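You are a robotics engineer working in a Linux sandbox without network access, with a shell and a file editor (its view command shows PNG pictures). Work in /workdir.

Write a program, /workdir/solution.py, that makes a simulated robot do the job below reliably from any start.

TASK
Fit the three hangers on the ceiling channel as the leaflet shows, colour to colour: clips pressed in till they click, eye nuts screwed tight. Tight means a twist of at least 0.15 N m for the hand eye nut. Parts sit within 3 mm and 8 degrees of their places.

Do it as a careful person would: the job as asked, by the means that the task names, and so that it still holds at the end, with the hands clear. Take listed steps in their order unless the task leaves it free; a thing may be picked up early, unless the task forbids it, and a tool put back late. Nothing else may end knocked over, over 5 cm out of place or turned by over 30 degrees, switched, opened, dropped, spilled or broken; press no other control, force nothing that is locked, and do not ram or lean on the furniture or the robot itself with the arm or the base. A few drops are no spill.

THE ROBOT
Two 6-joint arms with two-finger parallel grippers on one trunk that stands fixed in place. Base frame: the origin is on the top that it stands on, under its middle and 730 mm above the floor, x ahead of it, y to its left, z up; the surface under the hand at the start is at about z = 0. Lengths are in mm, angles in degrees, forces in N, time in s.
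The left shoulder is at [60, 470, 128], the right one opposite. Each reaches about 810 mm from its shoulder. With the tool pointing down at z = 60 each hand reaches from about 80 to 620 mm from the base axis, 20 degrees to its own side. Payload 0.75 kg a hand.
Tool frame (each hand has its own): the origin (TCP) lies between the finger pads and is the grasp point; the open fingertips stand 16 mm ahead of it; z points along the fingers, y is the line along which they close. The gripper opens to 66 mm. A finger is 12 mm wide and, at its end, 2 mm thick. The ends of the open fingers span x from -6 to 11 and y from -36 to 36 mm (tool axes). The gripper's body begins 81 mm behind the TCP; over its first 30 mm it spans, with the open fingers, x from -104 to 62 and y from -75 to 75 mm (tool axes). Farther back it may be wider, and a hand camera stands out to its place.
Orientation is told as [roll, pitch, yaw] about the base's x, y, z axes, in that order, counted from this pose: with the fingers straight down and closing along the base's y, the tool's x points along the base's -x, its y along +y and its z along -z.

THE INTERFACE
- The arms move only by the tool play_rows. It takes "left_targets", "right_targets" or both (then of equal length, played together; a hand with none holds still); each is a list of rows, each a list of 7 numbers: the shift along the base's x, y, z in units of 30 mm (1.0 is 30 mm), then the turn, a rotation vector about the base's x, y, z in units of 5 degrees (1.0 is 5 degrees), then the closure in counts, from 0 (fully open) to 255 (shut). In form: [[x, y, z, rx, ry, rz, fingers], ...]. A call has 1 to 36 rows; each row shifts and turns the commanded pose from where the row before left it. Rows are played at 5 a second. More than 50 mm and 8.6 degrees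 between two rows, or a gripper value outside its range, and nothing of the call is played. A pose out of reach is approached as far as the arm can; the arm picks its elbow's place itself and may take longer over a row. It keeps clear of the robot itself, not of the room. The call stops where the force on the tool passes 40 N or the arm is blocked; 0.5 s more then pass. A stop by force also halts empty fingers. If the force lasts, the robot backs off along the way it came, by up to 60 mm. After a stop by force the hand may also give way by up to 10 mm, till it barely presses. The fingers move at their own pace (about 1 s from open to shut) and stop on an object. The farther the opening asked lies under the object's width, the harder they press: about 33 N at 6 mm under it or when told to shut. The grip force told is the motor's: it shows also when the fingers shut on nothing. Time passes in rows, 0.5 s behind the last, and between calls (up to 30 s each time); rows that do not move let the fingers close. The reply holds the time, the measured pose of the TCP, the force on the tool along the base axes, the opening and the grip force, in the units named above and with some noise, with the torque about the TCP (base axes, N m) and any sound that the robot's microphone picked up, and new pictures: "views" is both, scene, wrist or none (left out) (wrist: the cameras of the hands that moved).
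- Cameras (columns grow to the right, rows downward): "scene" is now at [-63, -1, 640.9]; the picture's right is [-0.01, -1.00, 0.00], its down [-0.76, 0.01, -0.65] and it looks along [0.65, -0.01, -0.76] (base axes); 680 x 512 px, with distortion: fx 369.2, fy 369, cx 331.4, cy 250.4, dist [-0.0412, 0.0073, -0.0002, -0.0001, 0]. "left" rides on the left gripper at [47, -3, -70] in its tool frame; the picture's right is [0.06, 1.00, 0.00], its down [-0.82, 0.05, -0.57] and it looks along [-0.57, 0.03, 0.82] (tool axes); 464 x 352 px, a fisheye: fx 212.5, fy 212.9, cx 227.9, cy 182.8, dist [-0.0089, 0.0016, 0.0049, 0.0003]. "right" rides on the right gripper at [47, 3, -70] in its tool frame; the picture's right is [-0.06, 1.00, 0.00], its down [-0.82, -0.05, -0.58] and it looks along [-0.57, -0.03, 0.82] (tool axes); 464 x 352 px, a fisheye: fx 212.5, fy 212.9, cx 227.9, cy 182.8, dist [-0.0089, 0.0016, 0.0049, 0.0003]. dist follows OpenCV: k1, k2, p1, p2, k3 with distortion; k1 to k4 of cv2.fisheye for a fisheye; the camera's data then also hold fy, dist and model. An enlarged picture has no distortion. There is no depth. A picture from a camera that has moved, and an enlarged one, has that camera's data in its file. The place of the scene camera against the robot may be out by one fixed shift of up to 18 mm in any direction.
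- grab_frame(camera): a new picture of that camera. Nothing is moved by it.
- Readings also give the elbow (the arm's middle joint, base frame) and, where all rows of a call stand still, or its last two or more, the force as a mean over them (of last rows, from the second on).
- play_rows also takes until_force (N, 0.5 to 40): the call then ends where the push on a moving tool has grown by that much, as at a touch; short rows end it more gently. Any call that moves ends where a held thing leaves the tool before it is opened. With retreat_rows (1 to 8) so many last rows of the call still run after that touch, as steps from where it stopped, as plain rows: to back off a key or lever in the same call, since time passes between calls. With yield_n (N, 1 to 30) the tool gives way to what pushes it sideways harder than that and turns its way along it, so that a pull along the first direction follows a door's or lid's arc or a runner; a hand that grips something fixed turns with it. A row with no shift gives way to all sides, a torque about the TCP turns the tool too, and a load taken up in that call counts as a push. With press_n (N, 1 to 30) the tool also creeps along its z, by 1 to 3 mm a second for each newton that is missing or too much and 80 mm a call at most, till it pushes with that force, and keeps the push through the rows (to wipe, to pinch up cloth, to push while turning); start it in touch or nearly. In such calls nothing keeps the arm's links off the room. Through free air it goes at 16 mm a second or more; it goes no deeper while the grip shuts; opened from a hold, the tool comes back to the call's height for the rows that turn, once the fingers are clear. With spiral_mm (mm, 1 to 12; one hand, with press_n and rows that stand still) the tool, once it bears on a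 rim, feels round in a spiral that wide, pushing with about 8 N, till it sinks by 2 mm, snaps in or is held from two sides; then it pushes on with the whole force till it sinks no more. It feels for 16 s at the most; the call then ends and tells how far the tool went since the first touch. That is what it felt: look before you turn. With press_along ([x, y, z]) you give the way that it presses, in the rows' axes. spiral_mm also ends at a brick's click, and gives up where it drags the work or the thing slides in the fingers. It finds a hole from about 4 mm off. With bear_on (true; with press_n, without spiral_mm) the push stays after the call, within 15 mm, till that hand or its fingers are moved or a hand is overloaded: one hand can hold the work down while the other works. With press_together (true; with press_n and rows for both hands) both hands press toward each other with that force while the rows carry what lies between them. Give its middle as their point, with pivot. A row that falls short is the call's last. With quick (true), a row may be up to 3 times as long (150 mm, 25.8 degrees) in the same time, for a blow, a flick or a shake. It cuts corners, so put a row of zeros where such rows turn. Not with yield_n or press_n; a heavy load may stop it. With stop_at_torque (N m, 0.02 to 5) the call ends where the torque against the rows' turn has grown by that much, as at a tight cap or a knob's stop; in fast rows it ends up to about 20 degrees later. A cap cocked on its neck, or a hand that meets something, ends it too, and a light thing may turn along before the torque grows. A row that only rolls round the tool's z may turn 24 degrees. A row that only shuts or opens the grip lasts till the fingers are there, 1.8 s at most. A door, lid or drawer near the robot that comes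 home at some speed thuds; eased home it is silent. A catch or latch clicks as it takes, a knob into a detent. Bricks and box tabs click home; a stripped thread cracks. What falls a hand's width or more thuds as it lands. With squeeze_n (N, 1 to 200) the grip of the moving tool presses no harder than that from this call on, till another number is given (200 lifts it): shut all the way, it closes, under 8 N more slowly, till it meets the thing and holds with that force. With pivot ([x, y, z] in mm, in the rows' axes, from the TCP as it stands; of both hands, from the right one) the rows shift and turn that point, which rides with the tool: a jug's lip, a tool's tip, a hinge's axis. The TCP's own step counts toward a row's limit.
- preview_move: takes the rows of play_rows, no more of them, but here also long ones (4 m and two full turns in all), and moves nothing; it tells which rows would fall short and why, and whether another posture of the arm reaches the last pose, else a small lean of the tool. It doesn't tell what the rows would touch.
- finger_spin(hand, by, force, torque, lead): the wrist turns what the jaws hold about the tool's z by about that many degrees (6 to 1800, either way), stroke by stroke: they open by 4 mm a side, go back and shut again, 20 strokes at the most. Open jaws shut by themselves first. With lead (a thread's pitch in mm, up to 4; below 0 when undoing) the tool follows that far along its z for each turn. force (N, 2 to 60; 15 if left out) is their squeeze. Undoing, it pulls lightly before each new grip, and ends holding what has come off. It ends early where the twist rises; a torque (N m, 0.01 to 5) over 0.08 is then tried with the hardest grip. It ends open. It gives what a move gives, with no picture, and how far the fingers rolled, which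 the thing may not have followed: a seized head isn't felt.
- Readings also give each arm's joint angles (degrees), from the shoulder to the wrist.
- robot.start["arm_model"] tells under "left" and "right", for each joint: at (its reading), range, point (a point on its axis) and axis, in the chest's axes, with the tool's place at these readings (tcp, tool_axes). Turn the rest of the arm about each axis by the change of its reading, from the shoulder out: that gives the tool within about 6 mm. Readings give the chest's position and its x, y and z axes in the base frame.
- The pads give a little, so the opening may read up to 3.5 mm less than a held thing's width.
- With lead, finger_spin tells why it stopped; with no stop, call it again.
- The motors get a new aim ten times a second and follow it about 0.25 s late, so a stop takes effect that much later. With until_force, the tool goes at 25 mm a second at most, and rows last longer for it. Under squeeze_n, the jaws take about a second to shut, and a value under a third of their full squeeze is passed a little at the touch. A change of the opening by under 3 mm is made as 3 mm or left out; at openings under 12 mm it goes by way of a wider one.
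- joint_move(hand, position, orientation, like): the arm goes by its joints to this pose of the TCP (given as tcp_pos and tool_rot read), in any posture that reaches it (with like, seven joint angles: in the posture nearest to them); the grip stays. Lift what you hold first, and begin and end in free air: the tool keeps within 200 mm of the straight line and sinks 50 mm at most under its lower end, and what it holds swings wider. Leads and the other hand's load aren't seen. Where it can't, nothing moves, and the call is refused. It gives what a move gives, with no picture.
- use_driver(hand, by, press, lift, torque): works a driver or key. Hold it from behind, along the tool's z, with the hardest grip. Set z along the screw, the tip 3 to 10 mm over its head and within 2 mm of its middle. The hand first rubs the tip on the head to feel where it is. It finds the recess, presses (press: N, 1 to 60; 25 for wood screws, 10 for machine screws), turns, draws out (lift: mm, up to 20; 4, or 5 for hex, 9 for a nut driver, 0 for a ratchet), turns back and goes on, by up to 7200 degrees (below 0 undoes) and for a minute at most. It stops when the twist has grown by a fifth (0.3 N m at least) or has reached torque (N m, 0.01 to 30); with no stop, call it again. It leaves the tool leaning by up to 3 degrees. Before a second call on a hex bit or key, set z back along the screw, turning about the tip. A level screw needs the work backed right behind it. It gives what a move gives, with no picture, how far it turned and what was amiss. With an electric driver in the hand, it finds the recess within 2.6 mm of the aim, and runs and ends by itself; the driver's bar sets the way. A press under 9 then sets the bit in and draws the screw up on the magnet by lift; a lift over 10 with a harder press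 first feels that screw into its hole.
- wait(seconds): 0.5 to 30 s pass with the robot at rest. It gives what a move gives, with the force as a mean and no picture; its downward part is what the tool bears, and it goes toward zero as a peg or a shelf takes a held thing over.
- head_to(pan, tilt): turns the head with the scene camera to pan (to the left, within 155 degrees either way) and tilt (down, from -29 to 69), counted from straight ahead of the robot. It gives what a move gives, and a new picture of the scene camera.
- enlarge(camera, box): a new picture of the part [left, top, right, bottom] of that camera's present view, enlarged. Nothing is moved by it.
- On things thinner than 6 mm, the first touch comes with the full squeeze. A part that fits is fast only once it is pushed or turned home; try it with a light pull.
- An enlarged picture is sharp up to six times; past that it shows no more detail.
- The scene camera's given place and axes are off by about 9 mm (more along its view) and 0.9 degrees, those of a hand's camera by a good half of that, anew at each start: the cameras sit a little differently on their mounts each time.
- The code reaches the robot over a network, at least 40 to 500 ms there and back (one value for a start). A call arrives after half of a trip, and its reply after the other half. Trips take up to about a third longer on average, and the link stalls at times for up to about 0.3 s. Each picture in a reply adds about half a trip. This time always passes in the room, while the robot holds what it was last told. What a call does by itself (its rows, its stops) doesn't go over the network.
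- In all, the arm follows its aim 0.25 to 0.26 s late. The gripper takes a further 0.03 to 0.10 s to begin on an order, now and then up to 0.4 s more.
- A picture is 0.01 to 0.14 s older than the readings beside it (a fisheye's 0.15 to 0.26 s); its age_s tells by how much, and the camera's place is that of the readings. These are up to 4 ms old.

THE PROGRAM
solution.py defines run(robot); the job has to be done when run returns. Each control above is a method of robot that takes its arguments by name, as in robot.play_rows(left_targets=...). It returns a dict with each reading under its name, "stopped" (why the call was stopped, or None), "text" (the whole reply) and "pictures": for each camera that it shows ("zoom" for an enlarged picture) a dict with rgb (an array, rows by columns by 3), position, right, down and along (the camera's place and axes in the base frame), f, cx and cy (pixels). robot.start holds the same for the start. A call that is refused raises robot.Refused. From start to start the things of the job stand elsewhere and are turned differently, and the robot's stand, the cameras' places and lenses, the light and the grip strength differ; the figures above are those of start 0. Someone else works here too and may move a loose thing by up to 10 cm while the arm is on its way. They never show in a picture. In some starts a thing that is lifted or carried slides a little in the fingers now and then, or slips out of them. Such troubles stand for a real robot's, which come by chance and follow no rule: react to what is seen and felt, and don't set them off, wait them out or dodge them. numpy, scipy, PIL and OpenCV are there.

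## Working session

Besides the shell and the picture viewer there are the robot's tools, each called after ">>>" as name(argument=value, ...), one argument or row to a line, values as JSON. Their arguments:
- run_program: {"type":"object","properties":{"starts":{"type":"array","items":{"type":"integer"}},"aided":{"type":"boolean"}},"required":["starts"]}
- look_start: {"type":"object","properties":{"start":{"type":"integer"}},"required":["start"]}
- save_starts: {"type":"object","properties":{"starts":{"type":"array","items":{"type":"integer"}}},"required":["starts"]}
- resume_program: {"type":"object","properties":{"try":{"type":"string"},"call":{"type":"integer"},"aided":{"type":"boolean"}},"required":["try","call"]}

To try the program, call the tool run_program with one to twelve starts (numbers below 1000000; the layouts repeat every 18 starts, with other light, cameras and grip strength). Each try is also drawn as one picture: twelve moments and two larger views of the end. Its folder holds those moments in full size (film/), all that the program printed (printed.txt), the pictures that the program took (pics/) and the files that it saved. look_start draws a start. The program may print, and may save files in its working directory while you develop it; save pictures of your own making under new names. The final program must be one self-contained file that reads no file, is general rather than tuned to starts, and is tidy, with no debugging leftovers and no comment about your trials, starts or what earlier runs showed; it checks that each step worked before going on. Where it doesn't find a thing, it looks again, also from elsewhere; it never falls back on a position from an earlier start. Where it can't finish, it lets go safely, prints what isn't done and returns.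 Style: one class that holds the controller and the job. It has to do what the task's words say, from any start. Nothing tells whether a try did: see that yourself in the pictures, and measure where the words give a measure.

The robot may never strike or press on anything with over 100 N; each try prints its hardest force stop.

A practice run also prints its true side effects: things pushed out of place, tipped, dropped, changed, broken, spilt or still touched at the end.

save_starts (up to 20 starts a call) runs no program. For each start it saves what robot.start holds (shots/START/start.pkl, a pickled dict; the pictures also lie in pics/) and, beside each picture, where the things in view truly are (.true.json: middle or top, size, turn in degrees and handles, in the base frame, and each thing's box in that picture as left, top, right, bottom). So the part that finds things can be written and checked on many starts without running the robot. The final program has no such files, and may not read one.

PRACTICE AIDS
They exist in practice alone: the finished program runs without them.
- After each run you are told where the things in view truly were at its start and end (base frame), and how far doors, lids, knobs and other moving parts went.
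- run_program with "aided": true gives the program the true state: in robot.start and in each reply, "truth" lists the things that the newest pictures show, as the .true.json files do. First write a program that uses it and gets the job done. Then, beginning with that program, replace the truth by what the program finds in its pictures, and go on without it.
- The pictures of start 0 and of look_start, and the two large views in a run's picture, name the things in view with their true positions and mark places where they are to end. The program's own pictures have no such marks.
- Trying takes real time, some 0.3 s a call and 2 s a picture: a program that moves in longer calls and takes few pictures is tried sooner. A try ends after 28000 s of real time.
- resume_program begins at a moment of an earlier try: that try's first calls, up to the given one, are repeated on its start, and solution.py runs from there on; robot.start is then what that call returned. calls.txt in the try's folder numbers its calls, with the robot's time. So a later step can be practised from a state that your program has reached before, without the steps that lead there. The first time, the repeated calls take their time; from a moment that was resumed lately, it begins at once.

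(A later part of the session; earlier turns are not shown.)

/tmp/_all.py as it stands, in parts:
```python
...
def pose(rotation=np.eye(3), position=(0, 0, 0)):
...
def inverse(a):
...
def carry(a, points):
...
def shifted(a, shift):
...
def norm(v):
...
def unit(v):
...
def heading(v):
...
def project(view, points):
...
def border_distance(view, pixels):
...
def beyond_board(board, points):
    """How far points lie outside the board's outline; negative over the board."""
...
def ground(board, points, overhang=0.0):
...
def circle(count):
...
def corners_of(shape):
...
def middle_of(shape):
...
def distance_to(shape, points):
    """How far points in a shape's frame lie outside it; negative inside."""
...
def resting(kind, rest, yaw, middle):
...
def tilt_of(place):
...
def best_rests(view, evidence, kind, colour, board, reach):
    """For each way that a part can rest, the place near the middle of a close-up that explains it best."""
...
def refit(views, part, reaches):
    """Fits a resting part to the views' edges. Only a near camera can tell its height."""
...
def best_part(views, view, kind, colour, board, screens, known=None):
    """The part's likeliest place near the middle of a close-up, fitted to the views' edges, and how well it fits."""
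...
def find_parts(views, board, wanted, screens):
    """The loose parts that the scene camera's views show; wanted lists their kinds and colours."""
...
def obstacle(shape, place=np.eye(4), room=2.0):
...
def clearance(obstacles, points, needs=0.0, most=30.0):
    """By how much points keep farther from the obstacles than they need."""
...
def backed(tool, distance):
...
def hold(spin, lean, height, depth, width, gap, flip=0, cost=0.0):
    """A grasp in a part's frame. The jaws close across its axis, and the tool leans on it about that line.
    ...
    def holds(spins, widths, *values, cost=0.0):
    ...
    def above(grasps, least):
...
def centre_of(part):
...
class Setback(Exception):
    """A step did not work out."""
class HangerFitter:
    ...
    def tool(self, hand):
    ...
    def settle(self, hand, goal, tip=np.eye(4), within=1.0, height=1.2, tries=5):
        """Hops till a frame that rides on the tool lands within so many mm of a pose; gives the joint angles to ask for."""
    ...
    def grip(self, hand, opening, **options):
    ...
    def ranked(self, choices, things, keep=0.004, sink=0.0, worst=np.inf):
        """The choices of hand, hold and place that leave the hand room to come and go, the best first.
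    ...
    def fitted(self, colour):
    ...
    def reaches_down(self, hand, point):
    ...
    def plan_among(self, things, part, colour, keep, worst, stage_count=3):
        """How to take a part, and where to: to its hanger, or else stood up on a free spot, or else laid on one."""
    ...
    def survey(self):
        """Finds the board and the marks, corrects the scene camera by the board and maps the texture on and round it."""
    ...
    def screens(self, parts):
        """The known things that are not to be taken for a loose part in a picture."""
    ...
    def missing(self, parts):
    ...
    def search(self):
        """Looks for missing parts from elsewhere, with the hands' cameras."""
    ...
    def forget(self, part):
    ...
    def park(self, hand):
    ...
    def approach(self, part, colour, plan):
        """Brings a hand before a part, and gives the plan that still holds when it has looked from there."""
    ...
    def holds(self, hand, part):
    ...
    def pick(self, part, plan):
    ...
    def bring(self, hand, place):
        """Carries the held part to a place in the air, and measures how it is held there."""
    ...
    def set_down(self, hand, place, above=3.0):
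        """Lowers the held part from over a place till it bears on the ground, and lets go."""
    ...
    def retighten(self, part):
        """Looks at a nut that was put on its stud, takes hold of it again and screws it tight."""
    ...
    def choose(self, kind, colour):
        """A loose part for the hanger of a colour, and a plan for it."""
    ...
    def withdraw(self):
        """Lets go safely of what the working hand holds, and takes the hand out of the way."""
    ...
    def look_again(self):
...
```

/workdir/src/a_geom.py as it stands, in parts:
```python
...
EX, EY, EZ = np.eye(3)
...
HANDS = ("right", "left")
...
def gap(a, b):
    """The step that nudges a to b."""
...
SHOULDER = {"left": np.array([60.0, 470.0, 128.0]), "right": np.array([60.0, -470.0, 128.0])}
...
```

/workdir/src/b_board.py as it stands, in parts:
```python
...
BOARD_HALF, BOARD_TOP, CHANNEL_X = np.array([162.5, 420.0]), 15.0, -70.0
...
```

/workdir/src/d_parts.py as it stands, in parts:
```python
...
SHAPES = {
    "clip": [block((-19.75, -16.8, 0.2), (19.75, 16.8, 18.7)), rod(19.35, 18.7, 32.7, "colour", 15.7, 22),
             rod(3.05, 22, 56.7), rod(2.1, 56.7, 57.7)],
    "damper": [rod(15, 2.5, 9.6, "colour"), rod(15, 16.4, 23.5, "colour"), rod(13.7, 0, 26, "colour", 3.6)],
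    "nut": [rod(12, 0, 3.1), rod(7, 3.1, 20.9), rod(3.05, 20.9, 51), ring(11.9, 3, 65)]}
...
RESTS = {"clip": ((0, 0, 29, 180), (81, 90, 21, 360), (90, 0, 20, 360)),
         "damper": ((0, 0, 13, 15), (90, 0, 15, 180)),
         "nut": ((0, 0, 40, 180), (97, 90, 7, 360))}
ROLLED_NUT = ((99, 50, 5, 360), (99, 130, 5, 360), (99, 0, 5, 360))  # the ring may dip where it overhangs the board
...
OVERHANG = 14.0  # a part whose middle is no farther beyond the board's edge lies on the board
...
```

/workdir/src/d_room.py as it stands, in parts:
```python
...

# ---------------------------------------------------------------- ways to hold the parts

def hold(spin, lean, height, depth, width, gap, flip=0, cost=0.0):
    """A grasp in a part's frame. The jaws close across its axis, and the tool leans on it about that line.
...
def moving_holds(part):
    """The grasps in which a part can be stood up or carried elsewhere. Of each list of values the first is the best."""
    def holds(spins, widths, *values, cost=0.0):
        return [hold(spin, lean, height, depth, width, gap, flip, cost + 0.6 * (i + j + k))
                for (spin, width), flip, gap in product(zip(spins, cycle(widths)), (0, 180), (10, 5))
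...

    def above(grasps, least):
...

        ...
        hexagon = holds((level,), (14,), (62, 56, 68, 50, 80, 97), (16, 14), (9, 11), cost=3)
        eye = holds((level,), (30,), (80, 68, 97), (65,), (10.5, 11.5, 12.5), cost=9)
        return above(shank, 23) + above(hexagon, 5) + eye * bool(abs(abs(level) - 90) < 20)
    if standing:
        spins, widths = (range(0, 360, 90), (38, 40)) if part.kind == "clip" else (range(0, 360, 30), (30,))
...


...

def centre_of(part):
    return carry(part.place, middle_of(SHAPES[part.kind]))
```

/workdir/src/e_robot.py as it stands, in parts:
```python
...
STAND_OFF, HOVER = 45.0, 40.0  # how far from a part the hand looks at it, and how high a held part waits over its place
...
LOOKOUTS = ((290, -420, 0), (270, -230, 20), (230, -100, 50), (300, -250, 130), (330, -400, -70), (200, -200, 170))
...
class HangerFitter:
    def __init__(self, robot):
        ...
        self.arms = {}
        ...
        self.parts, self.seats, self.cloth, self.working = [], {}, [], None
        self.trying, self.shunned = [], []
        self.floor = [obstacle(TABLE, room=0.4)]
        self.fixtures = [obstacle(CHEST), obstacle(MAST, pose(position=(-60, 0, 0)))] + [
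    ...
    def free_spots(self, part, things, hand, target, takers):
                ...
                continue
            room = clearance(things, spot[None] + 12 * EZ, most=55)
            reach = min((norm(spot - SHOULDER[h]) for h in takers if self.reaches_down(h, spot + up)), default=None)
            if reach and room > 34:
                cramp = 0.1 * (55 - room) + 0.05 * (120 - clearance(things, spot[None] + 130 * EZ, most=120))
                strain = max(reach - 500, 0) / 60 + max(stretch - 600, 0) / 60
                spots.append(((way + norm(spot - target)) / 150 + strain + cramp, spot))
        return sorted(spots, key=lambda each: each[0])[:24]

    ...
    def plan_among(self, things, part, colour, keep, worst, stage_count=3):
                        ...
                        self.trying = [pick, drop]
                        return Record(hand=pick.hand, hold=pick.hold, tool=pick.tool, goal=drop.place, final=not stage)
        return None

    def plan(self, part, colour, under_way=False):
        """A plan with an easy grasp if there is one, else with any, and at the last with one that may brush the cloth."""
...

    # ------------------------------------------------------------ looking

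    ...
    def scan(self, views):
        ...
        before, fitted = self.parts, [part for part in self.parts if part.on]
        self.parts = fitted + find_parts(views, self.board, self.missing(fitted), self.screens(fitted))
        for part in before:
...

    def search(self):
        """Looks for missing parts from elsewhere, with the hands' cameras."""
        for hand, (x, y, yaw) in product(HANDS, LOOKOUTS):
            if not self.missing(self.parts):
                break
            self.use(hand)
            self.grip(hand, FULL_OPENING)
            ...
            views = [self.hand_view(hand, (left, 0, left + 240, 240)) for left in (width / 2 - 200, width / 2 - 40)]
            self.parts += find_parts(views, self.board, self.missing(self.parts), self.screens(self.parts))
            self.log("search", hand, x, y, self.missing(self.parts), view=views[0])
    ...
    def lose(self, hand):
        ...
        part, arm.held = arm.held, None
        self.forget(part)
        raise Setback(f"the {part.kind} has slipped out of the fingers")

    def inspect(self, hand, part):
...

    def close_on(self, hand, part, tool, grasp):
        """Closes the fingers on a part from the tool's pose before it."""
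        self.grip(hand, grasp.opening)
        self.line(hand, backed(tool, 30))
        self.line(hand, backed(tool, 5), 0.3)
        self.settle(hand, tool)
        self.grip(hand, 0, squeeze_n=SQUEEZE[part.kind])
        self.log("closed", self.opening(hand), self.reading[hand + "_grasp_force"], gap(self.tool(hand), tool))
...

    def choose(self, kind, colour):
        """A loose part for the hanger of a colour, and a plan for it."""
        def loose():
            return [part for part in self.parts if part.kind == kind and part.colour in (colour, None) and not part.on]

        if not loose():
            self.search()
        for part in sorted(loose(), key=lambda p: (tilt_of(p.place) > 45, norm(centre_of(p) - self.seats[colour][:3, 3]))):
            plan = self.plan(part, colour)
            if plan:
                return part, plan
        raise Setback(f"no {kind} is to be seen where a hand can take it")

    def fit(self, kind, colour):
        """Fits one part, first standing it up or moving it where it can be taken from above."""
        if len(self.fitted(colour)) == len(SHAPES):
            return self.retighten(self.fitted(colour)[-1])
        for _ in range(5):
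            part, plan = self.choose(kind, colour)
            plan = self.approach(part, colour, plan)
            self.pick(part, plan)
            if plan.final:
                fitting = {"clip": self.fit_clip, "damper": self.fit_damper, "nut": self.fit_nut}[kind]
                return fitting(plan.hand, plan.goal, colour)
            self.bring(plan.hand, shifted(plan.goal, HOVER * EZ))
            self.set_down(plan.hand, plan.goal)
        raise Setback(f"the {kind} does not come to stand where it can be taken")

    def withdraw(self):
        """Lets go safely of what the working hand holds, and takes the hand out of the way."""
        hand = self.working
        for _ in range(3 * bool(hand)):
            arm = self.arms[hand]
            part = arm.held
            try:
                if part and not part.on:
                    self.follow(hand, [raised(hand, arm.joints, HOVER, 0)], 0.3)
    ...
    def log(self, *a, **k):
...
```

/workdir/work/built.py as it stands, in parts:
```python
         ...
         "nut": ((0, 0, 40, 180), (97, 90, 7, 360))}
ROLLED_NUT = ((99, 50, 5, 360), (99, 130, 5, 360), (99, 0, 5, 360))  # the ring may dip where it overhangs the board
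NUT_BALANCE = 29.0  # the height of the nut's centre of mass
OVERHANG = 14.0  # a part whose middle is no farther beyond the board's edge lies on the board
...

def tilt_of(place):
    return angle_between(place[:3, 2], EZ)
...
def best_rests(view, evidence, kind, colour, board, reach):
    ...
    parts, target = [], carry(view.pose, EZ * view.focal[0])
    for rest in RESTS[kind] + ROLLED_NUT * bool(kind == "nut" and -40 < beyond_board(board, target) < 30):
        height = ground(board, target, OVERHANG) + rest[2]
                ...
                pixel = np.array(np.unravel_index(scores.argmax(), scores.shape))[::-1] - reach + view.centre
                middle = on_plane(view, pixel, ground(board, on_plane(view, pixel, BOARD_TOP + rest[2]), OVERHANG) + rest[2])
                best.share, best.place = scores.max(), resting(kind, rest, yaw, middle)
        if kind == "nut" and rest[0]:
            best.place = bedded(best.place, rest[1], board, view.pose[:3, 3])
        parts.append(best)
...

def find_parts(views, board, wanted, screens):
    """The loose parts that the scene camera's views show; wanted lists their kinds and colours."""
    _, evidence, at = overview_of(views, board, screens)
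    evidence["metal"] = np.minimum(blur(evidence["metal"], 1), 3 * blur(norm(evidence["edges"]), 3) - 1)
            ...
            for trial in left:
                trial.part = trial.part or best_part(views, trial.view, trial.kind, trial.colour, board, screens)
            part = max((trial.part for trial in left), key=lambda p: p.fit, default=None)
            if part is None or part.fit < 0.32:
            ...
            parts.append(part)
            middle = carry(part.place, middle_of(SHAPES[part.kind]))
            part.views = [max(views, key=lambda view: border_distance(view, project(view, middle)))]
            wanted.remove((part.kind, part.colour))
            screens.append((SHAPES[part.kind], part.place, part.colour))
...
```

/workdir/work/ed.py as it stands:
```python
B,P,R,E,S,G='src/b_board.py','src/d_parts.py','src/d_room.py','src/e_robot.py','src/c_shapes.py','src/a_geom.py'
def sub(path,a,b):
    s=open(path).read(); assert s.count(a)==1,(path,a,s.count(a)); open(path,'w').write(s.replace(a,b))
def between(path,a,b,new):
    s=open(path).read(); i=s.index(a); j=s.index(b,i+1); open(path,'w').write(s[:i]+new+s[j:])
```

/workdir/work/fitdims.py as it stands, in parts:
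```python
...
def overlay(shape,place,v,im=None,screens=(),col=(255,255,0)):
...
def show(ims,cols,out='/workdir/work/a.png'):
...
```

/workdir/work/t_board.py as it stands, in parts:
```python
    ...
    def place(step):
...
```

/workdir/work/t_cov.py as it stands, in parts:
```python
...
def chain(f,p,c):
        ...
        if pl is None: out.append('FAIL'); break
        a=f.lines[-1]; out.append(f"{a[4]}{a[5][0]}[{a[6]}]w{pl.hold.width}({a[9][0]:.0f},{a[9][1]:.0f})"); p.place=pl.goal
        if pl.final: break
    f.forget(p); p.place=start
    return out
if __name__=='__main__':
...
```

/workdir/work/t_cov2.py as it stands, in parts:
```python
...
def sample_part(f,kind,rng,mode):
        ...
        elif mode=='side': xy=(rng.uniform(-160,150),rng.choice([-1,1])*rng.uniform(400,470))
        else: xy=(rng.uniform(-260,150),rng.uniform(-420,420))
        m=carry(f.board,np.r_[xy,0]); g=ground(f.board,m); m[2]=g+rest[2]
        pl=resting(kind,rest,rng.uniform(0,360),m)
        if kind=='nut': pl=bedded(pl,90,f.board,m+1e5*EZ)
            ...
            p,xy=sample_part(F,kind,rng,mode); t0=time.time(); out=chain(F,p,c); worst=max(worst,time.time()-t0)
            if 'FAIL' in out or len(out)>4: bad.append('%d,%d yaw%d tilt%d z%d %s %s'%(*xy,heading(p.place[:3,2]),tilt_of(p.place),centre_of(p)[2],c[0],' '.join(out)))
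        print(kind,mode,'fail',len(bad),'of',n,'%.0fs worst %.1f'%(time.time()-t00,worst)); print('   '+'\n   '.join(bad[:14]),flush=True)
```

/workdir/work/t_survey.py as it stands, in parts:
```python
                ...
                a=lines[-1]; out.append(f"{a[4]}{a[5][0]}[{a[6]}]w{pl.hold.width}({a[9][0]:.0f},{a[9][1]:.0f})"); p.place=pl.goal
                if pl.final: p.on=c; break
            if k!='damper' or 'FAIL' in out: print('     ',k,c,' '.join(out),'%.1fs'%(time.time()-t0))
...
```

View /workdir/work/a.png

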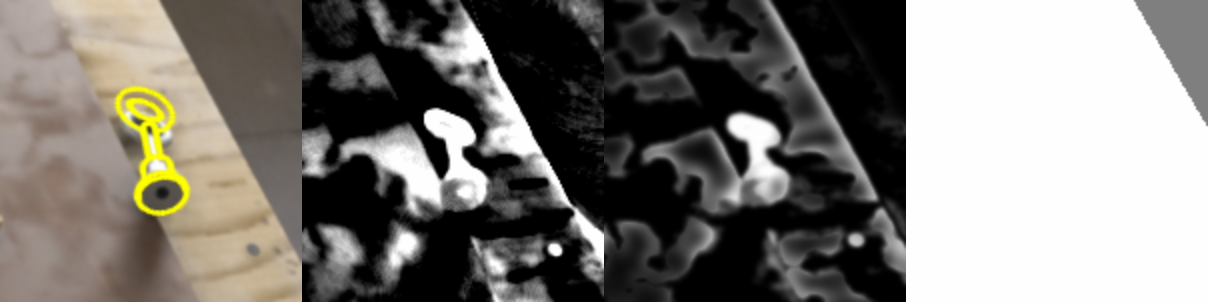

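```bash
cd /workdir; python3 - <<'EOF'
import sys; sys.path.insert(0,'work')
from ed import *
sub(P,'''ROLLED_NUT = ((99, 50, 5, 360), (99, 130, 5, 360), (99, 0, 5, 360))  # the ring may dip where it overhangs the board
''','''# At the board's edge a nut may also slope either way, or roll so that its ring dips.
EDGE_RESTS = ((110, 90, 5, 360), (85, 90, 5, 360), (99, 50, 5, 360), (99, 130, 5, 360), (99, 0, 5, 360))
''')
sub(P,'RESTS[kind] + ROLLED_NUT *','RESTS[kind] + EDGE_RESTS *')
EOF
cat >> work/t_15.py <<'EOF'
    for q in best_rests(v,e,'nut',None,board,30):
        a=(round(q.share,2),round(tilt_of(q.place)),centre_of(q).round()); ed=refit(views,q,(3.5,2,1.2)); print(a,round(ed,2),round(tilt_of(q.place)),centre_of(q).round())
    vv=max(views,key=lambda w:border_distance(w,project(w,p))); x,y=project(vv,p).astype(int)
    show([cv2.resize(cv2.copyMakeBorder(i,60,60,60,60,0)[y:y+120,x:x+120],(400,400),interpolation=cv2.INTER_CUBIC) for i in (vv.rgb,overlay(SHAPES['nut'],part.place,vv))],2)
EOF
python3 work/t_15.py | tail -9
```

```text
[ 391.5 -482.    15. ]
0.39345608186725195 0.443225434064933 0.34368673 [ 396.59 -487.79    7.8 ] 97.4808676890916
(np.float64(0.13), 0, array([ 364., -474.,   55.])) 0.18 0 [ 364. -474.   55.]
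(np.float64(0.23), 97, array([ 403., -490.,    8.])) 0.4 97 [ 403. -491.    8.]
(np.float64(0.44), 99, array([ 397., -489.,    8.])) 0.34 97 [ 397. -488.    8.]
(np.float64(0.21), 99, array([ 385., -498.,    8.])) 0.16 99 [ 385. -499.    8.]
(np.float64(0.23), 91, array([ 400., -488.,   11.])) 0.32 93 [ 403. -488.   11.]
(np.float64(0.23), 91, array([ 398., -490.,   11.])) 0.25 91 [ 398. -488.   11.]
(np.float64(0.23), 86, array([ 398., -484.,   14.])) 0.22 85 [ 400. -485.   14.]
```

View /workdir/work/a.png

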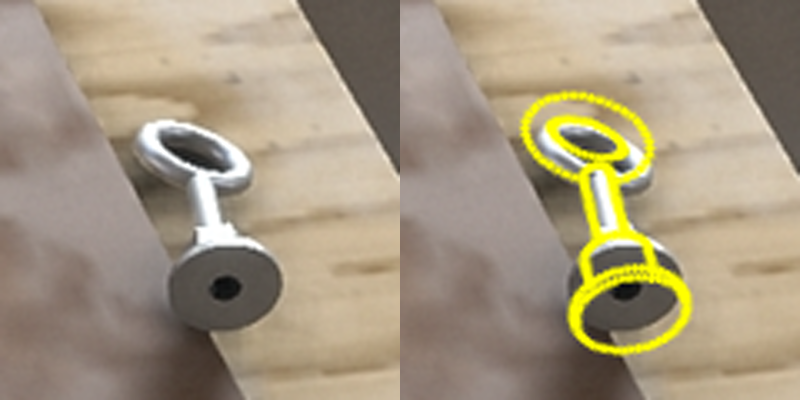

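```bash
cd /workdir; python3 - <<'EOF'
import sys; sys.path.insert(0,'work')
from ed import *
between(P,"# At the board's edge a nut may also","NUT_BALANCE","""# At the board's edge a nut may also roll so that its ring dips, or slope from the board down to the table.
ROLLED_NUT = ((99, 50, 5, 360), (99, 130, 5, 360), (99, 0, 5, 360))
SLOPING_NUT = ((109, 90, 15, 360), (85, 90, 15, 360))
""")
sub(P,'''    for rest in RESTS[kind] + EDGE_RESTS * bool(kind == "nut" and -40 < beyond_board(board, target) < 30):
        height = ground(board, target, OVERHANG) + rest[2]
''','''    for rest in RESTS[kind] + (ROLLED_NUT + SLOPING_NUT) * bool(kind == "nut" and -40 < beyond_board(board, target) < 40):
        overhang = -np.inf if rest in SLOPING_NUT else OVERHANG
        height = ground(board, target, overhang) + rest[2]
''')
sub(P,"BOARD_TOP + rest[2]), OVERHANG) + rest[2])","BOARD_TOP + rest[2]), overhang) + rest[2])")
sub(P,'''        if kind == "nut" and rest[0]:
''','''        if kind == "nut" and rest[0] and rest not in SLOPING_NUT:
''')
EOF
python3 work/t_15.py | tail -9; python3 work/t_survey.py no 4 6 9 12 13 14 15 16
```

```text
[ 391.5 -482.    15. ]
0.4862665908514937 0.42805315593470744 0.54448 [ 390.39 -482.66   14.97] 108.34249535804051
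(np.float64(0.13), 0, array([ 364., -474.,   55.])) 0.18 0 [ 364. -474.   55.]
(np.float64(0.23), 97, array([ 403., -490.,    8.])) 0.4 97 [ 403. -491.    8.]
(np.float64(0.23), 91, array([ 400., -488.,   11.])) 0.32 93 [ 403. -488.   11.]
(np.float64(0.23), 91, array([ 398., -490.,   11.])) 0.25 91 [ 398. -488.   11.]
(np.float64(0.23), 86, array([ 398., -484.,   14.])) 0.22 85 [ 400. -485.   14.]
(np.float64(0.43), 109, array([ 391., -483.,   15.])) 0.54 108 [ 390. -483.   15.]
(np.float64(0.19), 85, array([ 381., -493.,   15.])) 0.15 86 [ 380. -493.   15.]
== start 4 25.6
   clip d=23 err [-1.  -0.3  0.1] tilt 80/81 fit 0.63
   nut d=6 err [ 0.4 -1.3 -1. ] tilt 116/111 fit 0.61
== start 6 41.0
   nut d=2 err [ 0.3 -1.1 -2.1] tilt 113/111 fit 0.66
== start 9 34.8
   clip d=6 err [-0.8 -0.1  1. ] tilt 82/83 fit 0.68
   nut d=0 err [-1.3 -0.1  1.9] tilt 101/103 fit 0.49
== start 12 27.8
   clip d=23 err [-0.4  0.3  0. ] tilt 1/0 fit 0.61
   nut d=5 err [-0.7 -1.4 -2.1] tilt 82/82 fit 0.63
== start 13 24.2
   clip d=-7 err [-0.4  0.4 -0. ] tilt 80/81 fit 0.66
   nut d=-4 err [ 1.9 -4.1 -3. ] tilt 88/90 fit 0.59
   nut d=1 err [-1.  -0.2 -0.3] tilt 103/103 fit 0.50
== start 14 21.7
   clip d=65 err [0.3 0.7 0. ] tilt 0/0 fit 0.63
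   nut d=4 err [-0.1 -0.3 -1. ] tilt 83/83 fit 0.57
== start 15 30.8
   clip d=60 err [-1.2  0.2 -0.1] tilt 1/0 fit 0.60
   nut d=21 err [ 1.  -0.3 -4.2] tilt 101/103 fit 0.62
   nut d=1 err [-1.6  0.  -0.1] tilt 101/101 fit 0.41
== start 16 28.6
   clip d=11 err [-1.4 -1.6  3. ] tilt 85/87 fit 0.63
   nut d=10 err [-0.1 -1.9 -2.1] tilt 85/83 fit 0.67
```

```bash
cd /workdir; python3 - <<'EOF'
import sys; sys.path.insert(0,'work')
from ed import *
# empty spots
sub(P,'''def find_parts(views, board, wanted, screens):
    """The loose parts that the scene camera's views show; wanted lists their kinds and colours."""
''','''def find_parts(views, board, wanted, screens, doubted):
    """The loose parts that views with one eye show. Wanted lists their kinds and colours.

    A match counts for less at a doubted place, where a closer look has shown nothing."""
''')
sub(P,'''                trial.part = trial.part or best_part(views, trial.view, trial.kind, trial.colour, board, screens)
''','''                if trial.part is None:
                    trial.part = best_part(views, trial.view, trial.kind, trial.colour, board, screens)
                    trial.part.fit -= 0.07 * sum(norm(centre_of(trial.part) - place) < 40 for place in doubted)
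''')
sub(P,'''            middle = carry(part.place, middle_of(SHAPES[part.kind]))
            part.views = [max(views, key=lambda view: border_distance(view, project(view, middle)))]
''','''            part.views = [max(views, key=lambda view: border_distance(view, project(view, centre_of(part))))]
''')
sub(R,'''

def centre_of(part):
    return carry(part.place, middle_of(SHAPES[part.kind]))
''','''

def finger_paths(part, way):
    """Where a fingertip can start beside a part, and how far it then has to go to push the part along a level way."""
    def distances(points):
        return distance_to(SHAPES[part.kind], carry(inverse(part.place), points))

    for station, height in product(PUSH_POINTS[part.kind], (1.5, BOARD_TOP + 1.5, 35)):
        line = np.r_[carry(part.place, station * EZ)[:2], height] + np.outer(np.arange(-45, 16), way)
        inside, free = distances(line + 1.5 * EZ) < -0.5, np.minimum(distances(line), distances(line + 8 * EZ)) > 8
        for touch in np.nonzero(inside[1:] & ~inside[:-1])[0]:
            back = free[touch::-1].argmax()
            if 0 < back < 20 and not inside[touch - back:touch].any():
                yield line[touch - back], back + SHOVE


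def cramp(things, spot):
    """A cost for how little room there is round a spot on the ground, and over it."""
    return sum(weight * (most - clearance(things, spot[None] + height * EZ, most=most))
               for height, most, weight in ((12, 55, 0.1), (130, 120, 0.05)))
''')
sub(R,'''# ---------------------------------------------------------------- ways to hold the parts

''','''# ---------------------------------------------------------------- ways to hold the parts, or to push them

SHOVE = 35.0  # how far a part is pushed out of a tight place
PUSH_POINTS = {"clip": (10, 25), "damper": (13,), "nut": (1.5, 37, 65)}  # where along its axis


''')
sub(P,'''def tilt_of(place):''','''def centre_of(part):
    return carry(part.place, middle_of(SHAPES[part.kind]))


def tilt_of(place):''')
sub(R,'''        eye = holds((level,), (30,), (80, 68, 97), (65,), (10.5, 11.5, 12.5), cost=9)
        return above(shank, 23) + above(hexagon, 5) + eye * bool(abs(abs(level) - 90) < 20)
''','''        return above(shank, 23) + above(hexagon, 5)
''')
sub(E,"        self.trying, self.shunned = [], []\n","        self.trying, self.shunned, self.doubted = [], [], []\n")
sub(E,"self.missing(fitted), self.screens(fitted))","self.missing(fitted), self.screens(fitted), self.doubted)")
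sub(E,"self.missing(self.parts), self.screens(self.parts))","self.missing(self.parts), self.screens(self.parts), self.doubted)")
sub(E,'''            self.forget(part)
            raise Setback(f"the {part.kind} is no longer where it was seen")''','''            self.forget(part)
            self.doubted.append(centre_of(part))
            raise Setback(f"the {part.kind} is no longer where it was seen")''')
sub(E,'''            room = clearance(things, spot[None] + 12 * EZ, most=55)
            reach = min((norm(spot - SHOULDER[h]) for h in takers if self.reaches_down(h, spot + up)), default=None)
            if reach and room > 34:
                cramp = 0.1 * (55 - room) + 0.05 * (120 - clearance(things, spot[None] + 130 * EZ, most=120))
                strain = max(reach - 500, 0) / 60 + max(stretch - 600, 0) / 60
                spots.append(((way + norm(spot - target)) / 150 + strain + cramp, spot))
''','''            reach = min((norm(spot - SHOULDER[h]) for h in takers if self.reaches_down(h, spot + up)), default=None)
            if reach and clearance(things, spot[None] + 12 * EZ, most=35) > 34:
                strain = max(reach - 500, 0) / 60 + max(stretch - 600, 0) / 60
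                spots.append(((way + norm(spot - target)) / 150 + strain + cramp(things, spot), spot))
''')
sub(E,"goal=drop.place, final=not stage)","goal=drop.place,\n                                      action=\"move\" if stage else \"fit\")")
between(E,"    def plan(self,","    # ------------------------------------------------------------ looking",'''    def shove_ways(self, part, things):
        """The level ways in which a part can be pushed into the open, each with its cost."""
        corners, middle = carry(part.place, corners_of(SHAPES[part.kind])), centre_of(part)
        on_table = corners[:, 2].min() < BOARD_TOP - 7

        def straying(point):
            return np.maximum(np.abs(carry(inverse(self.board), point)[:2] - (-65, 0)) - (175, 385), 0).sum()

        for way in circle(8) @ self.board[:3, :3].T:
            spot = middle + SHOVE * way
            spot[2], beyond = ground(self.board, spot), beyond_board(self.board, spot)
            if (beyond < beyond_board(self.board, middle) - 5 if on_table else beyond > -10) or straying(spot) > straying(middle) + 5:
                continue
            rooms = [clearance(things, corners + share * SHOVE * way, most=3) for share in (0, 0.5, 1)]
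            if min(rooms) > rooms[0] - 2:
                yield cramp(things, spot) + 0.15 * max(50 - abs(beyond), 0) + 0.05 * straying(spot), way

    def plan_shove(self, things, part, keep):
        """How to push a part out of a tight place with the shut fingertips."""
        tips = [hold(spin, lean, lean / 12, 16, 0, 0, flip, lean / 25)
                for spin in range(0, 360, 30) for lean, flip in ((0, 0), (25, 0), (25, 180))]
        starts = [Record(hand=hand, hold=tip, place=pose(position=start), cost=cost, step=length * way)
                  for cost, way in self.shove_ways(part, things) for start, length in finger_paths(part, way)
                  if ground(self.board, np.linspace(start, start + length * way, 5), 6).max() < start[2]
                  and clearance(things, start[None]) > 3 for hand in HANDS for tip in tips]
        for start in self.ranked(starts, things + [obstacle(SHAPES[part.kind], part.place, 1)], keep):
            further = [Record(hand=start.hand, hold=start.hold, place=shifted(start.place, share * start.step), cost=0)
                       for share in (0.5, 1)]
            if len(list(self.ranked(further, things))) == len(further):
                self.log("plan", part.kind, None, "shove", 3, start.hand, "%.1f" % start.cost, start.joints.round(), start.step.round(), start.place[:3, 3].round())
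                self.trying = [start]
                return Record(hand=start.hand, hold=start.hold, tool=start.tool, goal=further[-1].tool, action="shove")
        return None

    def plan(self, part, colour, under_way=False):
        """A plan with an easy grasp, else with a fair one, else a shove, and at the last any that may brush the cloth."""
        things, keep = self.things(but=part), 0.1 if under_way else 0.004
        return (self.plan_among(things, part, colour, keep, 8.5 if under_way else 6.5)
                or self.plan_among(things, part, colour, keep, 11.5 if under_way else 10)
                or self.plan_shove(things, part, keep)
                or self.plan_among(things[len(self.cloth):], part, colour, keep, np.inf)
                or self.plan_shove(things[len(self.cloth):], part, keep))

''')
sub(E,'''    def close_on(self, hand, part, tool, grasp):
        """Closes the fingers on a part from the tool's pose before it."""
        self.grip(hand, grasp.opening)
        self.line(hand, backed(tool, 30))
        self.line(hand, backed(tool, 5), 0.3)
        self.settle(hand, tool)
''','''    def reach_in(self, hand, tool, grasp):
        self.grip(hand, grasp.opening)
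        self.line(hand, backed(tool, 30))
        self.line(hand, backed(tool, 5), 0.3)
        self.settle(hand, tool)

    def shove(self, plan):
        self.reach_in(plan.hand, plan.tool, plan.hold)
        self.line(plan.hand, plan.goal, 0.15)
        self.log("shoved", gap(self.tool(plan.hand), plan.goal), self.reading[plan.hand + "_force"])
        self.line(plan.hand, backed(plan.goal, STAND_OFF), 0.3)
        self.shunned += self.trying
        self.look_again()

    def close_on(self, hand, part, tool, grasp):
        """Closes the fingers on a part from the tool's pose before it."""
        self.reach_in(hand, tool, grasp)
''')
between(E,"    def choose(self","    def withdraw(self",'''    def choose(self, kind, colour):
        """A loose part for the hanger of a colour, and a plan for it; a shove only if no other part will do."""
        def loose():
            return [part for part in self.parts if part.kind == kind and part.colour in (colour, None) and not part.on]

        if not loose():
            self.search(kind, colour)
        shoves = []
        for part in sorted(loose(), key=lambda p: (tilt_of(p.place) > 45, norm(centre_of(p) - self.seats[colour][:3, 3]))):
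            plan = self.plan(part, colour)
            if plan and plan.action != "shove":
                return part, plan
            shoves += [(part, plan)] * bool(plan)
        if not shoves:
            raise Setback(f"no {kind} is to be seen where a hand can take it")
        return shoves[0]

    def fit(self, kind, colour):
        """Fits one part, first standing it up or moving it where it can be taken from above."""
        if len(self.fitted(colour)) == len(SHAPES):
            return self.retighten(self.fitted(colour)[-1])
        for _ in range(6):
            part, plan = self.choose(kind, colour)
            plan = self.approach(part, colour, plan)
            if plan.action == "shove":
                self.shove(plan)
                continue
            self.pick(part, plan)
            if plan.action == "fit":
                fitting = {"clip": self.fit_clip, "damper": self.fit_damper, "nut": self.fit_nut}[kind]
                return fitting(plan.hand, plan.goal, colour)
            self.bring(plan.hand, shifted(plan.goal, HOVER * EZ))
            self.set_down(plan.hand, plan.goal)
        raise Setback(f"the {kind} does not come to stand where it can be taken")

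''')
sub(E,'''    def search(self):
        """Looks for missing parts from elsewhere, with the hands' cameras."""
        for hand, (x, y, yaw) in product(HANDS, LOOKOUTS):
            if not self.missing(self.parts):
                break
''','''    def search(self, kind, colour):
        """Looks for a missing part from elsewhere, with the hands' cameras."""
        for hand, (x, y, yaw) in product(HANDS, LOOKOUTS):
            if any(part.kind == kind and part.colour in (colour, None) and not part.on for part in self.parts):
                break
''')
EOF
sed -i 's/if pl.final: p.on=c; break/if pl.action=="fit": p.on=c; break/' work/t_survey.py
python3 - <<'EOF'
import sys; sys.path.insert(0,'/workdir/work')
from ed import *
sub('/workdir/work/t_cov.py','''        a=f.lines[-1]; out.append(''','''        a=f.lines[-1]
        if pl.action=='shove':
            out.append(f"SHOVE{a[5][0]}[{a[6]}]{a[8][:2]}z{a[9][2]}"); p.place=shifted(p.place,SHOVE*unit(a[8])); continue
        out.append(''')
sub('/workdir/work/t_cov.py',"if pl.final: break","if pl.action=='fit': break")
sub('/workdir/work/t_cov2.py',"if 'FAIL' in out or len(out)>4:","if 'FAIL' in out or len(out)>4 or any('SH' in o for o in out):")
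sub('/workdir/work/t_cov2.py',"        else: xy=","""        elif mode=='far': xy=(rng.uniform(120,150),rng.uniform(-300,300))
        elif mode=='par': xy=(-162.5-rng.uniform(13,22)-5*(kind=='clip'),rng.uniform(-300,300))
        elif mode=='parc': xy=(CHANNEL_X+rng.choice([-1,1])*rng.uniform(35,48),rng.uniform(-180,180))
        else: xy=""")
sub('/workdir/work/t_cov2.py',"pl=resting(kind,rest,rng.uniform(0,360),m)","pl=resting(kind,rest,rng.choice([90,270])+rng.normal()*4 if mode[:3]=='par' else rng.uniform(0,360),m)")
EOF
(OMP_NUM_THREADS=1 python3 work/t_cov2.py nut 14 par parc far side > work/o1.txt 2>&1 &
OMP_NUM_THREADS=1 python3 work/t_cov2.py clip 10 par parc far > work/o2.txt 2>&1; OMP_NUM_THREADS=1 python3 work/t_cov2.py damper 10 par parc far >> work/o2.txt 2>&1; wait); cat work/o1.txt work/o2.txt | cut -c1-170
```

```text
nut par fail 8 of 14 82s worst 2.6
   -179,196 yaw92 tilt96 z7 g SHOVEl[4.4][-46.   0.]z16.0 1l[5.0 4.7]w6(213,159) 0l[0.0 2.1]w6(269,24)
   -178,173 yaw92 tilt96 z7 b SHOVEl[5.7][-47.   0.]z16.0 1l[5.2 5.2]w6(101,-121) 0r[0.0 2.1]w6(269,-86)
   -182,-131 yaw95 tilt96 z7 g SHOVEr[4.4][-51.   0.]z16.0 1r[1.2 3.2]w6(129,-156) 0r[0.0 2.1]w6(269,24)
   -180,-143 yaw89 tilt96 z7 r SHOVEr[4.4][-44.   0.]z16.0 1r[1.2 2.6]w6(129,-191) 0r[0.0 2.1]w6(269,-197)
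   -180,151 yaw92 tilt96 z7 r SHOVEl[5.2][-46.   0.]z16.0 1l[4.4 6.7]w6(153,58) 0r[0.0 2.1]w6(293,-157)
   -177,-251 yaw93 tilt96 z7 g SHOVEr[5.2][-49.   0.]z16.0 1r[1.2 5.2]w6(125,93) 0l[0.0 2.1]w6(293,63)
   -181,131 yaw90 tilt96 z7 g SHOVEl[4.3][-44.   0.]z16.0 1l[4.9 4.4]w6(237,198) 0l[0.0 2.1]w6(293,63)
   -179,53 yaw-86 tilt96 z7 r SHOVEl[4.7][-44.   0.]z16.0 1l[3.4 4.8]w6(125,-82) 0r[0.0 2.1]w6(293,-157)
nut parc fail 9 of 14 131s worst 10.4
   -114,-103 yaw85 tilt96 z22 r SHOVEr[11.6][ 0. 44.]z35.0 2r[9.8 8.1]w6(106,-189) 1r[2.4 4.5]w6(101,-191) 0r[0.0 2.1]w6(269,-197)
   -115,-120 yaw91 tilt96 z22 g SHOVEr[13.3][ 0. 44.]z35.0 2r[9.4 7.3]w6(110,-156) 1r[1.2 3.2]w6(101,-156) 0r[0.0 2.1]w6(269,24)
   -29,-141 yaw89 tilt96 z22 b SHOVEr[10.7][34. 34.]z35.0 1r[3.5 5.1]w6(409,-156) 0r[0.0 2.1]w6(269,-86)
   -114,55 yaw93 tilt96 z22 r SHOVEr[13.7][-33.  33.]z35.0 2l[5.9 7.6]w6(162,-64) 1r[1.2 2.7]w6(129,-156) 0r[0.0 2.1]w6(269,-197)
   -110,59 yaw-87 tilt96 z22 g SHOVEl[13.7][-35.  35.]z35.0 2l[3.6 5.2]w6(151,98) 1l[1.4 2.8]w6(153,128) 0l[0.0 2.1]w6(293,63)
   -24,93 yaw-91 tilt96 z22 b SHOVEl[8.3][46.  0.]z35.0 1r[1.2 3.9]w6(433,-152) 0r[0.0 2.1]w6(293,-47)
   -28,-152 yaw-94 tilt96 z22 b SHOVEr[9.7][ 35. -35.]z35.0 1r[1.2 3.1]w6(433,-187) 0r[0.0 2.1]w6(293,-47)
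   -110,-73 yaw-93 tilt96 z22 b SHOVEl[13.9][-33. -33.]z35.0 1r[5.5 5.2]w6(153,-152) 0r[0.0 2.1]w6(293,-47)
   -26,69 yaw-90 tilt96 z22 r SHOVEl[9.4][ 34. -34.]z35.0 2l[4.8 7.5]w6(154,-42) 1r[4.8 4.0]w6(153,-152) 0r[0.0 2.1]w6(293,-157)
nut far fail 4 of 14 84s worst 5.0
   138,-82 yaw-86 tilt96 z22 g SHOVEr[6.8][-46.   0.]z35.0 1r[5.7 4.3]w6(409,-121) 0r[0.0 2.1]w6(269,24)
   141,61 yaw103 tilt96 z22 g SHOVEl[10.4][-43.   0.]z16.0 1l[1.2 3.3]w6(405,163) 0l[0.0 2.1]w6(293,63)
   148,24 yaw-81 tilt96 z22 r SHOVEl[10.0][-46.   0.]z35.0 SHOVEr[5.2][-37.  37.]z35.0 1r[1.2 3.3]w6(433,-152) 0r[0.0 2.1]w6(293,-157)
   140,42 yaw57 tilt96 z22 b SHOVEr[7.1][-50.   0.]z35.0 2r[5.2 7.1]w6(431,-157) 1l[4.0 5.2]w6(125,-117) 0r[0.0 2.1]w6(293,-47)
nut side fail 0 of 14 76s worst 1.8
   
clip par fail 0 of 10 57s worst 0.9
   
clip parc fail 1 of 10 61s worst 2.4
   -115,-111 yaw-87 tilt90 z35 b SHOVEr[12.0][ 0. 44.]z35.0 2r[7.8 5.9]w38(142,-95) 1r[1.7 1.3]w38(129,-156) 0r[0.0 0.0]w40(269,-86)
clip far fail 0 of 10 64s worst 1.7
   
damper par fail 0 of 10 59s worst 1.0
   
damper parc fail 4 of 10 96s worst 7.8
   -115,-111 yaw-87 tilt90 z30 b SHOVEr[11.9][ 0. 44.]z35.0 SHOVEr[11.9][ -0. -44.]z35.0 SHOVEr[11.9][ 0. 44.]z35.0 SHOVEr[11.9][ -0. -44.]z35.0 SHOVEr[11.9][ 0. 44.]z35.
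   -23,57 yaw90 tilt90 z30 b SHOVEr[12.3][ 0. 44.]z35.0 SHOVEl[11.3][ -0. -44.]z35.0 SHOVEr[12.3][ 0. 44.]z35.0 SHOVEl[11.3][ -0. -44.]z35.0 SHOVEr[12.3][ 0. 44.]z35.0
   -25,55 yaw87 tilt90 z30 b SHOVEr[12.4][ 0. 44.]z35.0 SHOVEl[11.6][ -0. -44.]z35.0 SHOVEr[12.4][ 0. 44.]z35.0 SHOVEl[11.6][ -0. -44.]z35.0 SHOVEr[12.4][ 0. 44.]z35.0
   -115,-56 yaw-88 tilt90 z30 r SHOVEl[12.8][ -0. -44.]z35.0 SHOVEr[11.9][ 0. 44.]z35.0 SHOVEl[12.8][ -0. -44.]z35.0 SHOVEr[11.9][ 0. 44.]z35.0 SHOVEl[12.8][ -0. -44.]z35
damper far fail 2 of 10 80s worst 4.7
   149,164 yaw-75 tilt90 z30 g SHOVEl[13.2][-33. -33.]z35.0 2l[8.5 7.1]w30(378,137) 1r[1.9 3.7]w30(409,-121) 0r[0.0 1.2]w30(269,24)
   125,-64 yaw83 tilt90 z30 b SHOVEr[7.3][-33.  33.]z35.0 2r[3.6 5.4]w30(432,-130) 1l[2.5 4.1]w30(405,163) 0l[0.0 1.5]w30(293,-47)
```

```bash
cd /workdir; python3 - <<'EOF'
import sys; sys.path.insert(0,'work')
from ed import *
sub(R,"(1.5, BOARD_TOP + 1.5, 35)","(1.5, BOARD_TOP + 1.5, 35.5)")
sub(E,"clearance(things, start[None]) > 3 for hand","clearance(things, start[None]) > 0 for hand")
EOF
(OMP_NUM_THREADS=1 python3 work/t_cov2.py nut 10 parc > work/o1.txt 2>&1 &
OMP_NUM_THREADS=1 python3 work/t_cov2.py damper 16 parc > work/o2.txt 2>&1; wait); cat work/o1.txt work/o2.txt | cut -c1-150
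cat > solution.py <<'EOF'
import sys; sys.path.insert(0,'/workdir/work')
from dev import *
class T(Dev):
    def run(self):
        for hand in HANDS: self.park(hand)
        self.survey(); self.look_again()
        import __main__
        real=self.plan
        def forced(part,colour,under_way=False): return self.plan_shove(self.things(but=part),part,0.1 if under_way else 0.004)
        G=globals(); 
        def shove(sel,stations=None):
            p=sel(); keep=dict(PUSH_POINTS)
            if stations: PUSH_POINTS[p.kind]=stations
            self.plan=forced; before=centre_of(p)
            try:
                self.log('TRY',p.kind,before,heading(p.place[:3,2]))
                self.shove(self.approach(p,'red',self.plan(p,'red')))
            except Setback as s: self.log('SETBACK',s); self.look_again()
            PUSH_POINTS.update(keep); self.plan=real
        nuts=lambda:[p for p in self.parts if p.kind=='nut']
        shove(lambda:max(nuts(),key=lambda p:beyond_board(self.board,centre_of(p))))
        shove(lambda:min(nuts(),key=lambda p:beyond_board(self.board,centre_of(p))),(65,))
        shove(lambda:min(nuts(),key=lambda p:beyond_board(self.board,centre_of(p))),(1.5,))
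        shove(lambda:max([p for p in self.parts if p.kind=='damper'],key=lambda p:tilt_of(p.place)))
        shove(lambda:max([p for p in self.parts if p.kind=='clip'],key=lambda p:tilt_of(p.place)))
        for kind,sel in (('nut',lambda p:centre_of(p)[1]),('nut',lambda p:centre_of(p)[0]),('clip',lambda p:-centre_of(p)[1])):
            allp=self.parts; p=min([q for q in allp if q.kind==kind],key=sel); self.log('HIDE',p.kind,p.colour,centre_of(p))
            self.forget(p)
            for q in self.parts: q.on='x' if q.kind==kind else None
            self.search(kind,p.colour); self.log('FOUND',[(q.kind,centre_of(q).round(),round(q.fit,2)) for q in self.parts if not any(q is a for a in allp)])
            self.parts=allp
            for q in allp: q.on=None
        self.withdraw()
def run(robot): T(robot).run()
EOF
```

```text
nut parc fail 8 of 10 105s worst 8.6
   -114,13 yaw87 tilt96 z22 r SHOVEr[13.4][-34.  34.]z36.0 2r[6.9 7.2]w6(107,-154) 1r[3.7 3.9]w6(101,-156) 0r[0.0 2.1]w6(269,-197)
   -31,-16 yaw-91 tilt96 z22 b SHOVEr[9.9][ 34. -34.]z36.0 2r[3.6 5.2]w6(443,-177) 1r[3.8 5.4]w6(409,-226) 0r[0.0 2.1]w6(269,-86)
   -31,90 yaw88 tilt96 z22 g SHOVEr[10.9][44.  0.]z16.0 1l[2.7 4.3]w6(381,124) 0l[0.0 2.1]w6(269,24)
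   -113,99 yaw98 tilt96 z22 r SHOVEl[12.7][ -0. -43.]z16.0 SHOVEr[13.6][-33.  33.]z36.0 1l[6.8 5.0]w6(125,-117) 0r[0.0 2.1]w6(293,-157)
   -24,3 yaw-89 tilt96 z22 r SHOVEr[9.5][34. 34.]z36.0 2l[5.4 8.0]w6(153,-42) 1r[4.5 3.3]w6(125,-117) 0r[0.0 2.1]w6(293,-157)
   -115,65 yaw91 tilt96 z22 b SHOVEl[13.1][-34. -34.]z36.0 2l[3.6 5.3]w6(154,-87) 1r[1.6 2.8]w6(153,-117) 0r[0.0 2.1]w6(293,-47)
   -115,-111 yaw85 tilt96 z22 r SHOVEr[12.5][-35.  35.]z36.0 2r[3.6 5.2]w6(131,-150) 1r[2.4 3.9]w6(125,-152) 0r[0.0 2.1]w6(293,-157)
   -23,-10 yaw-91 tilt96 z22 g SHOVEl[9.7][ 34. -34.]z36.0 2r[5.5 8.2]w6(154,98) 1l[1.3 2.8]w6(153,128) 0l[0.0 2.1]w6(293,63)
damper parc fail 5 of 16 82s worst 10.3
   -115,-32 yaw-88 tilt90 z30 b SHOVEr[11.9][ -0. -44.]z36.0 SHOVEr[11.9][ -0. -44.]z36.0 SHOVEr[11.9][ 0. 44.]z36.0 SHOVEr[11.9][ -0. -44.]z36.0 SHOV
   -24,-111 yaw93 tilt90 z30 b SHOVEr[9.8][34. 34.]z36.0 1r[1.2 2.7]w30(409,-156) 0r[0.0 1.1]w30(269,-86)
   -23,-10 yaw-91 tilt90 z30 g SHOVEr[10.6][34. 34.]z36.0 1r[4.0 4.8]w30(409,-121) 0r[0.0 1.2]w30(269,24)
   -116,47 yaw92 tilt90 z30 b SHOVEr[12.5][ 0. 44.]z36.0 SHOVEl[12.0][ -0. -44.]z36.0 SHOVEr[12.5][ 0. 44.]z36.0 SHOVEl[12.0][ -0. -44.]z36.0 SHOVEr[1
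   -114,-48 yaw-87 tilt90 z30 g SHOVEl[12.7][ -0. -44.]z36.0 SHOVEr[12.0][ -0. -44.]z36.0 SHOVEr[11.9][ 0. 44.]z36.0 SHOVEr[12.0][ -0. -44.]z36.0 SHOV
```

>>> run_program(
  starts=[14,13],
)

```text
start 14: the program ran to its end; ended at 462 s after 191 calls; force stops 0; side effects: none; picture: runs/036_start14/film.png
truly, at the start (base frame, mm): rubber damper middle [461.0, -87.0, 28.0], turned 39.0 degrees; rubber damper middle [399.0, -277.0, 28.0], turned -163.0 degrees; rubber damper middle [358.0, 81.0, 28.0], turned 164.0 degrees; hanger clip middle [202.0, -164.0, 36.0], turned -55.0 degrees; hand eye nut middle [181.0, -349.0, 16.0], turned 17.0 degrees; hanger clip middle [419.0, 392.0, 29.0], turned -52.0 degrees; hand eye nut middle [450.0, -343.0, 22.0], turned -15.0 degrees; hanger clip middle [463.0, 136.0, 36.0], turned 26.0 degrees; hand eye nut middle [317.0, -320.0, 22.0], turned 125.0 degrees; orange work t-shirt middle [542.0, 449.0, 44.0], its own corners (two of the hem, then the upper outer ends) [[550.0, 355.0, 4.0], [523.0, 459.0, 2.0], [671.0, 368.0, 12.0], [483.0, 380.0, 1.0]], the middle of its top edge [574.0, 559.0, 4.0], 12% lying open; ceiling channel middle [278.0, -93.0, 24.0], turned -90.0 degrees; hanger kit board middle [348.0, -93.0, 14.0], turned -90.0 degrees
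truly, at the end (base frame, mm): rubber damper middle [461.0, -87.0, 28.0], turned 39.0 degrees; rubber damper middle [399.0, -277.0, 28.0], turned -163.0 degrees; rubber damper middle [358.0, 81.0, 28.0], turned 164.0 degrees; hanger clip middle [202.0, -164.0, 36.0], turned -55.0 degrees; hand eye nut middle [181.0, -349.0, 16.0], turned 17.0 degrees; hanger clip middle [419.0, 392.0, 29.0], turned -52.0 degrees; hand eye nut middle [450.0, -343.0, 22.0], turned -15.0 degrees; hanger clip middle [463.0, 136.0, 36.0], turned 26.0 degrees; hand eye nut middle [329.0, -336.0, 22.0], turned 102.0 degrees; orange work t-shirt middle [542.0, 449.0, 44.0], its own corners (two of the hem, then the upper outer ends) [[550.0, 355.0, 4.0], [523.0, 459.0, 2.0], [671.0, 368.0, 12.0], [483.0, 380.0, 1.0]], the middle of its top edge [574.0, 559.0, 4.0], 12% lying open

start 13: the program ran to its end; ended at 555 s after 215 calls; force stops 0; side effects: none; picture: runs/036_start13/film.png
truly, at the start (base frame, mm): rubber damper middle [491.0, -23.0, 28.0], turned 21.0 degrees; rubber damper middle [357.0, -120.0, 28.0], turned 62.0 degrees; rubber damper middle [419.0, 56.0, 28.0], turned 65.0 degrees; hanger clip middle [207.0, 70.0, 36.0], turned 20.0 degrees; hand eye nut middle [184.0, -147.0, 18.0], turned -28.0 degrees; hanger clip middle [358.0, 320.0, 36.0], turned 90.0 degrees; hand eye nut middle [338.0, -509.0, 18.0], turned 177.0 degrees; hanger clip middle [382.0, 190.0, 36.0], turned -173.0 degrees; hand eye nut middle [448.0, -422.0, 22.0], turned -135.0 degrees; orange work t-shirt middle [542.0, 449.0, 44.0], its own corners (two of the hem, then the upper outer ends) [[550.0, 355.0, 4.0], [523.0, 459.0, 2.0], [671.0, 368.0, 12.0],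 [483.0, 380.0, 1.0]], the middle of its top edge [574.0, 559.0, 4.0], 12% lying open; ceiling channel middle [278.0, -93.0, 24.0], turned -90.0 degrees; hanger kit board middle [348.0, -93.0, 14.0], turned -90.0 degrees; hanger leaflet middle [620.0, -93.0, 133.0], turned -90.0 degrees
truly, at the end (base frame, mm): rubber damper middle [491.0, -23.0, 28.0], turned 20.0 degrees; rubber damper middle [357.0, -120.0, 28.0], turned 62.0 degrees; rubber damper middle [419.0, 56.0, 28.0], turned 65.0 degrees; hanger clip middle [236.0, 97.0, 36.0], turned 1.0 degrees; hand eye nut middle [142.0, -141.0, 7.0], turned -179.0 degrees; hanger clip middle [358.0, 320.0, 36.0], turned 90.0 degrees; hand eye nut middle [338.0, -509.0, 18.0], turned 177.0 degrees; hanger clip middle [382.0, 190.0, 36.0], turned -173.0 degrees; hand eye nut middle [433.0, -445.0, 22.0], turned -142.0 degrees; orange work t-shirt middle [542.0, 449.0, 44.0], its own corners (two of the hem, then the upper outer ends) [[550.0, 355.0, 4.0], [523.0, 459.0, 2.0], [671.0, 368.0, 12.0], [483.0, 380.0, 1.0]], the middle of its top edge [574.0, 559.0, 4.0], 12% lying open
```

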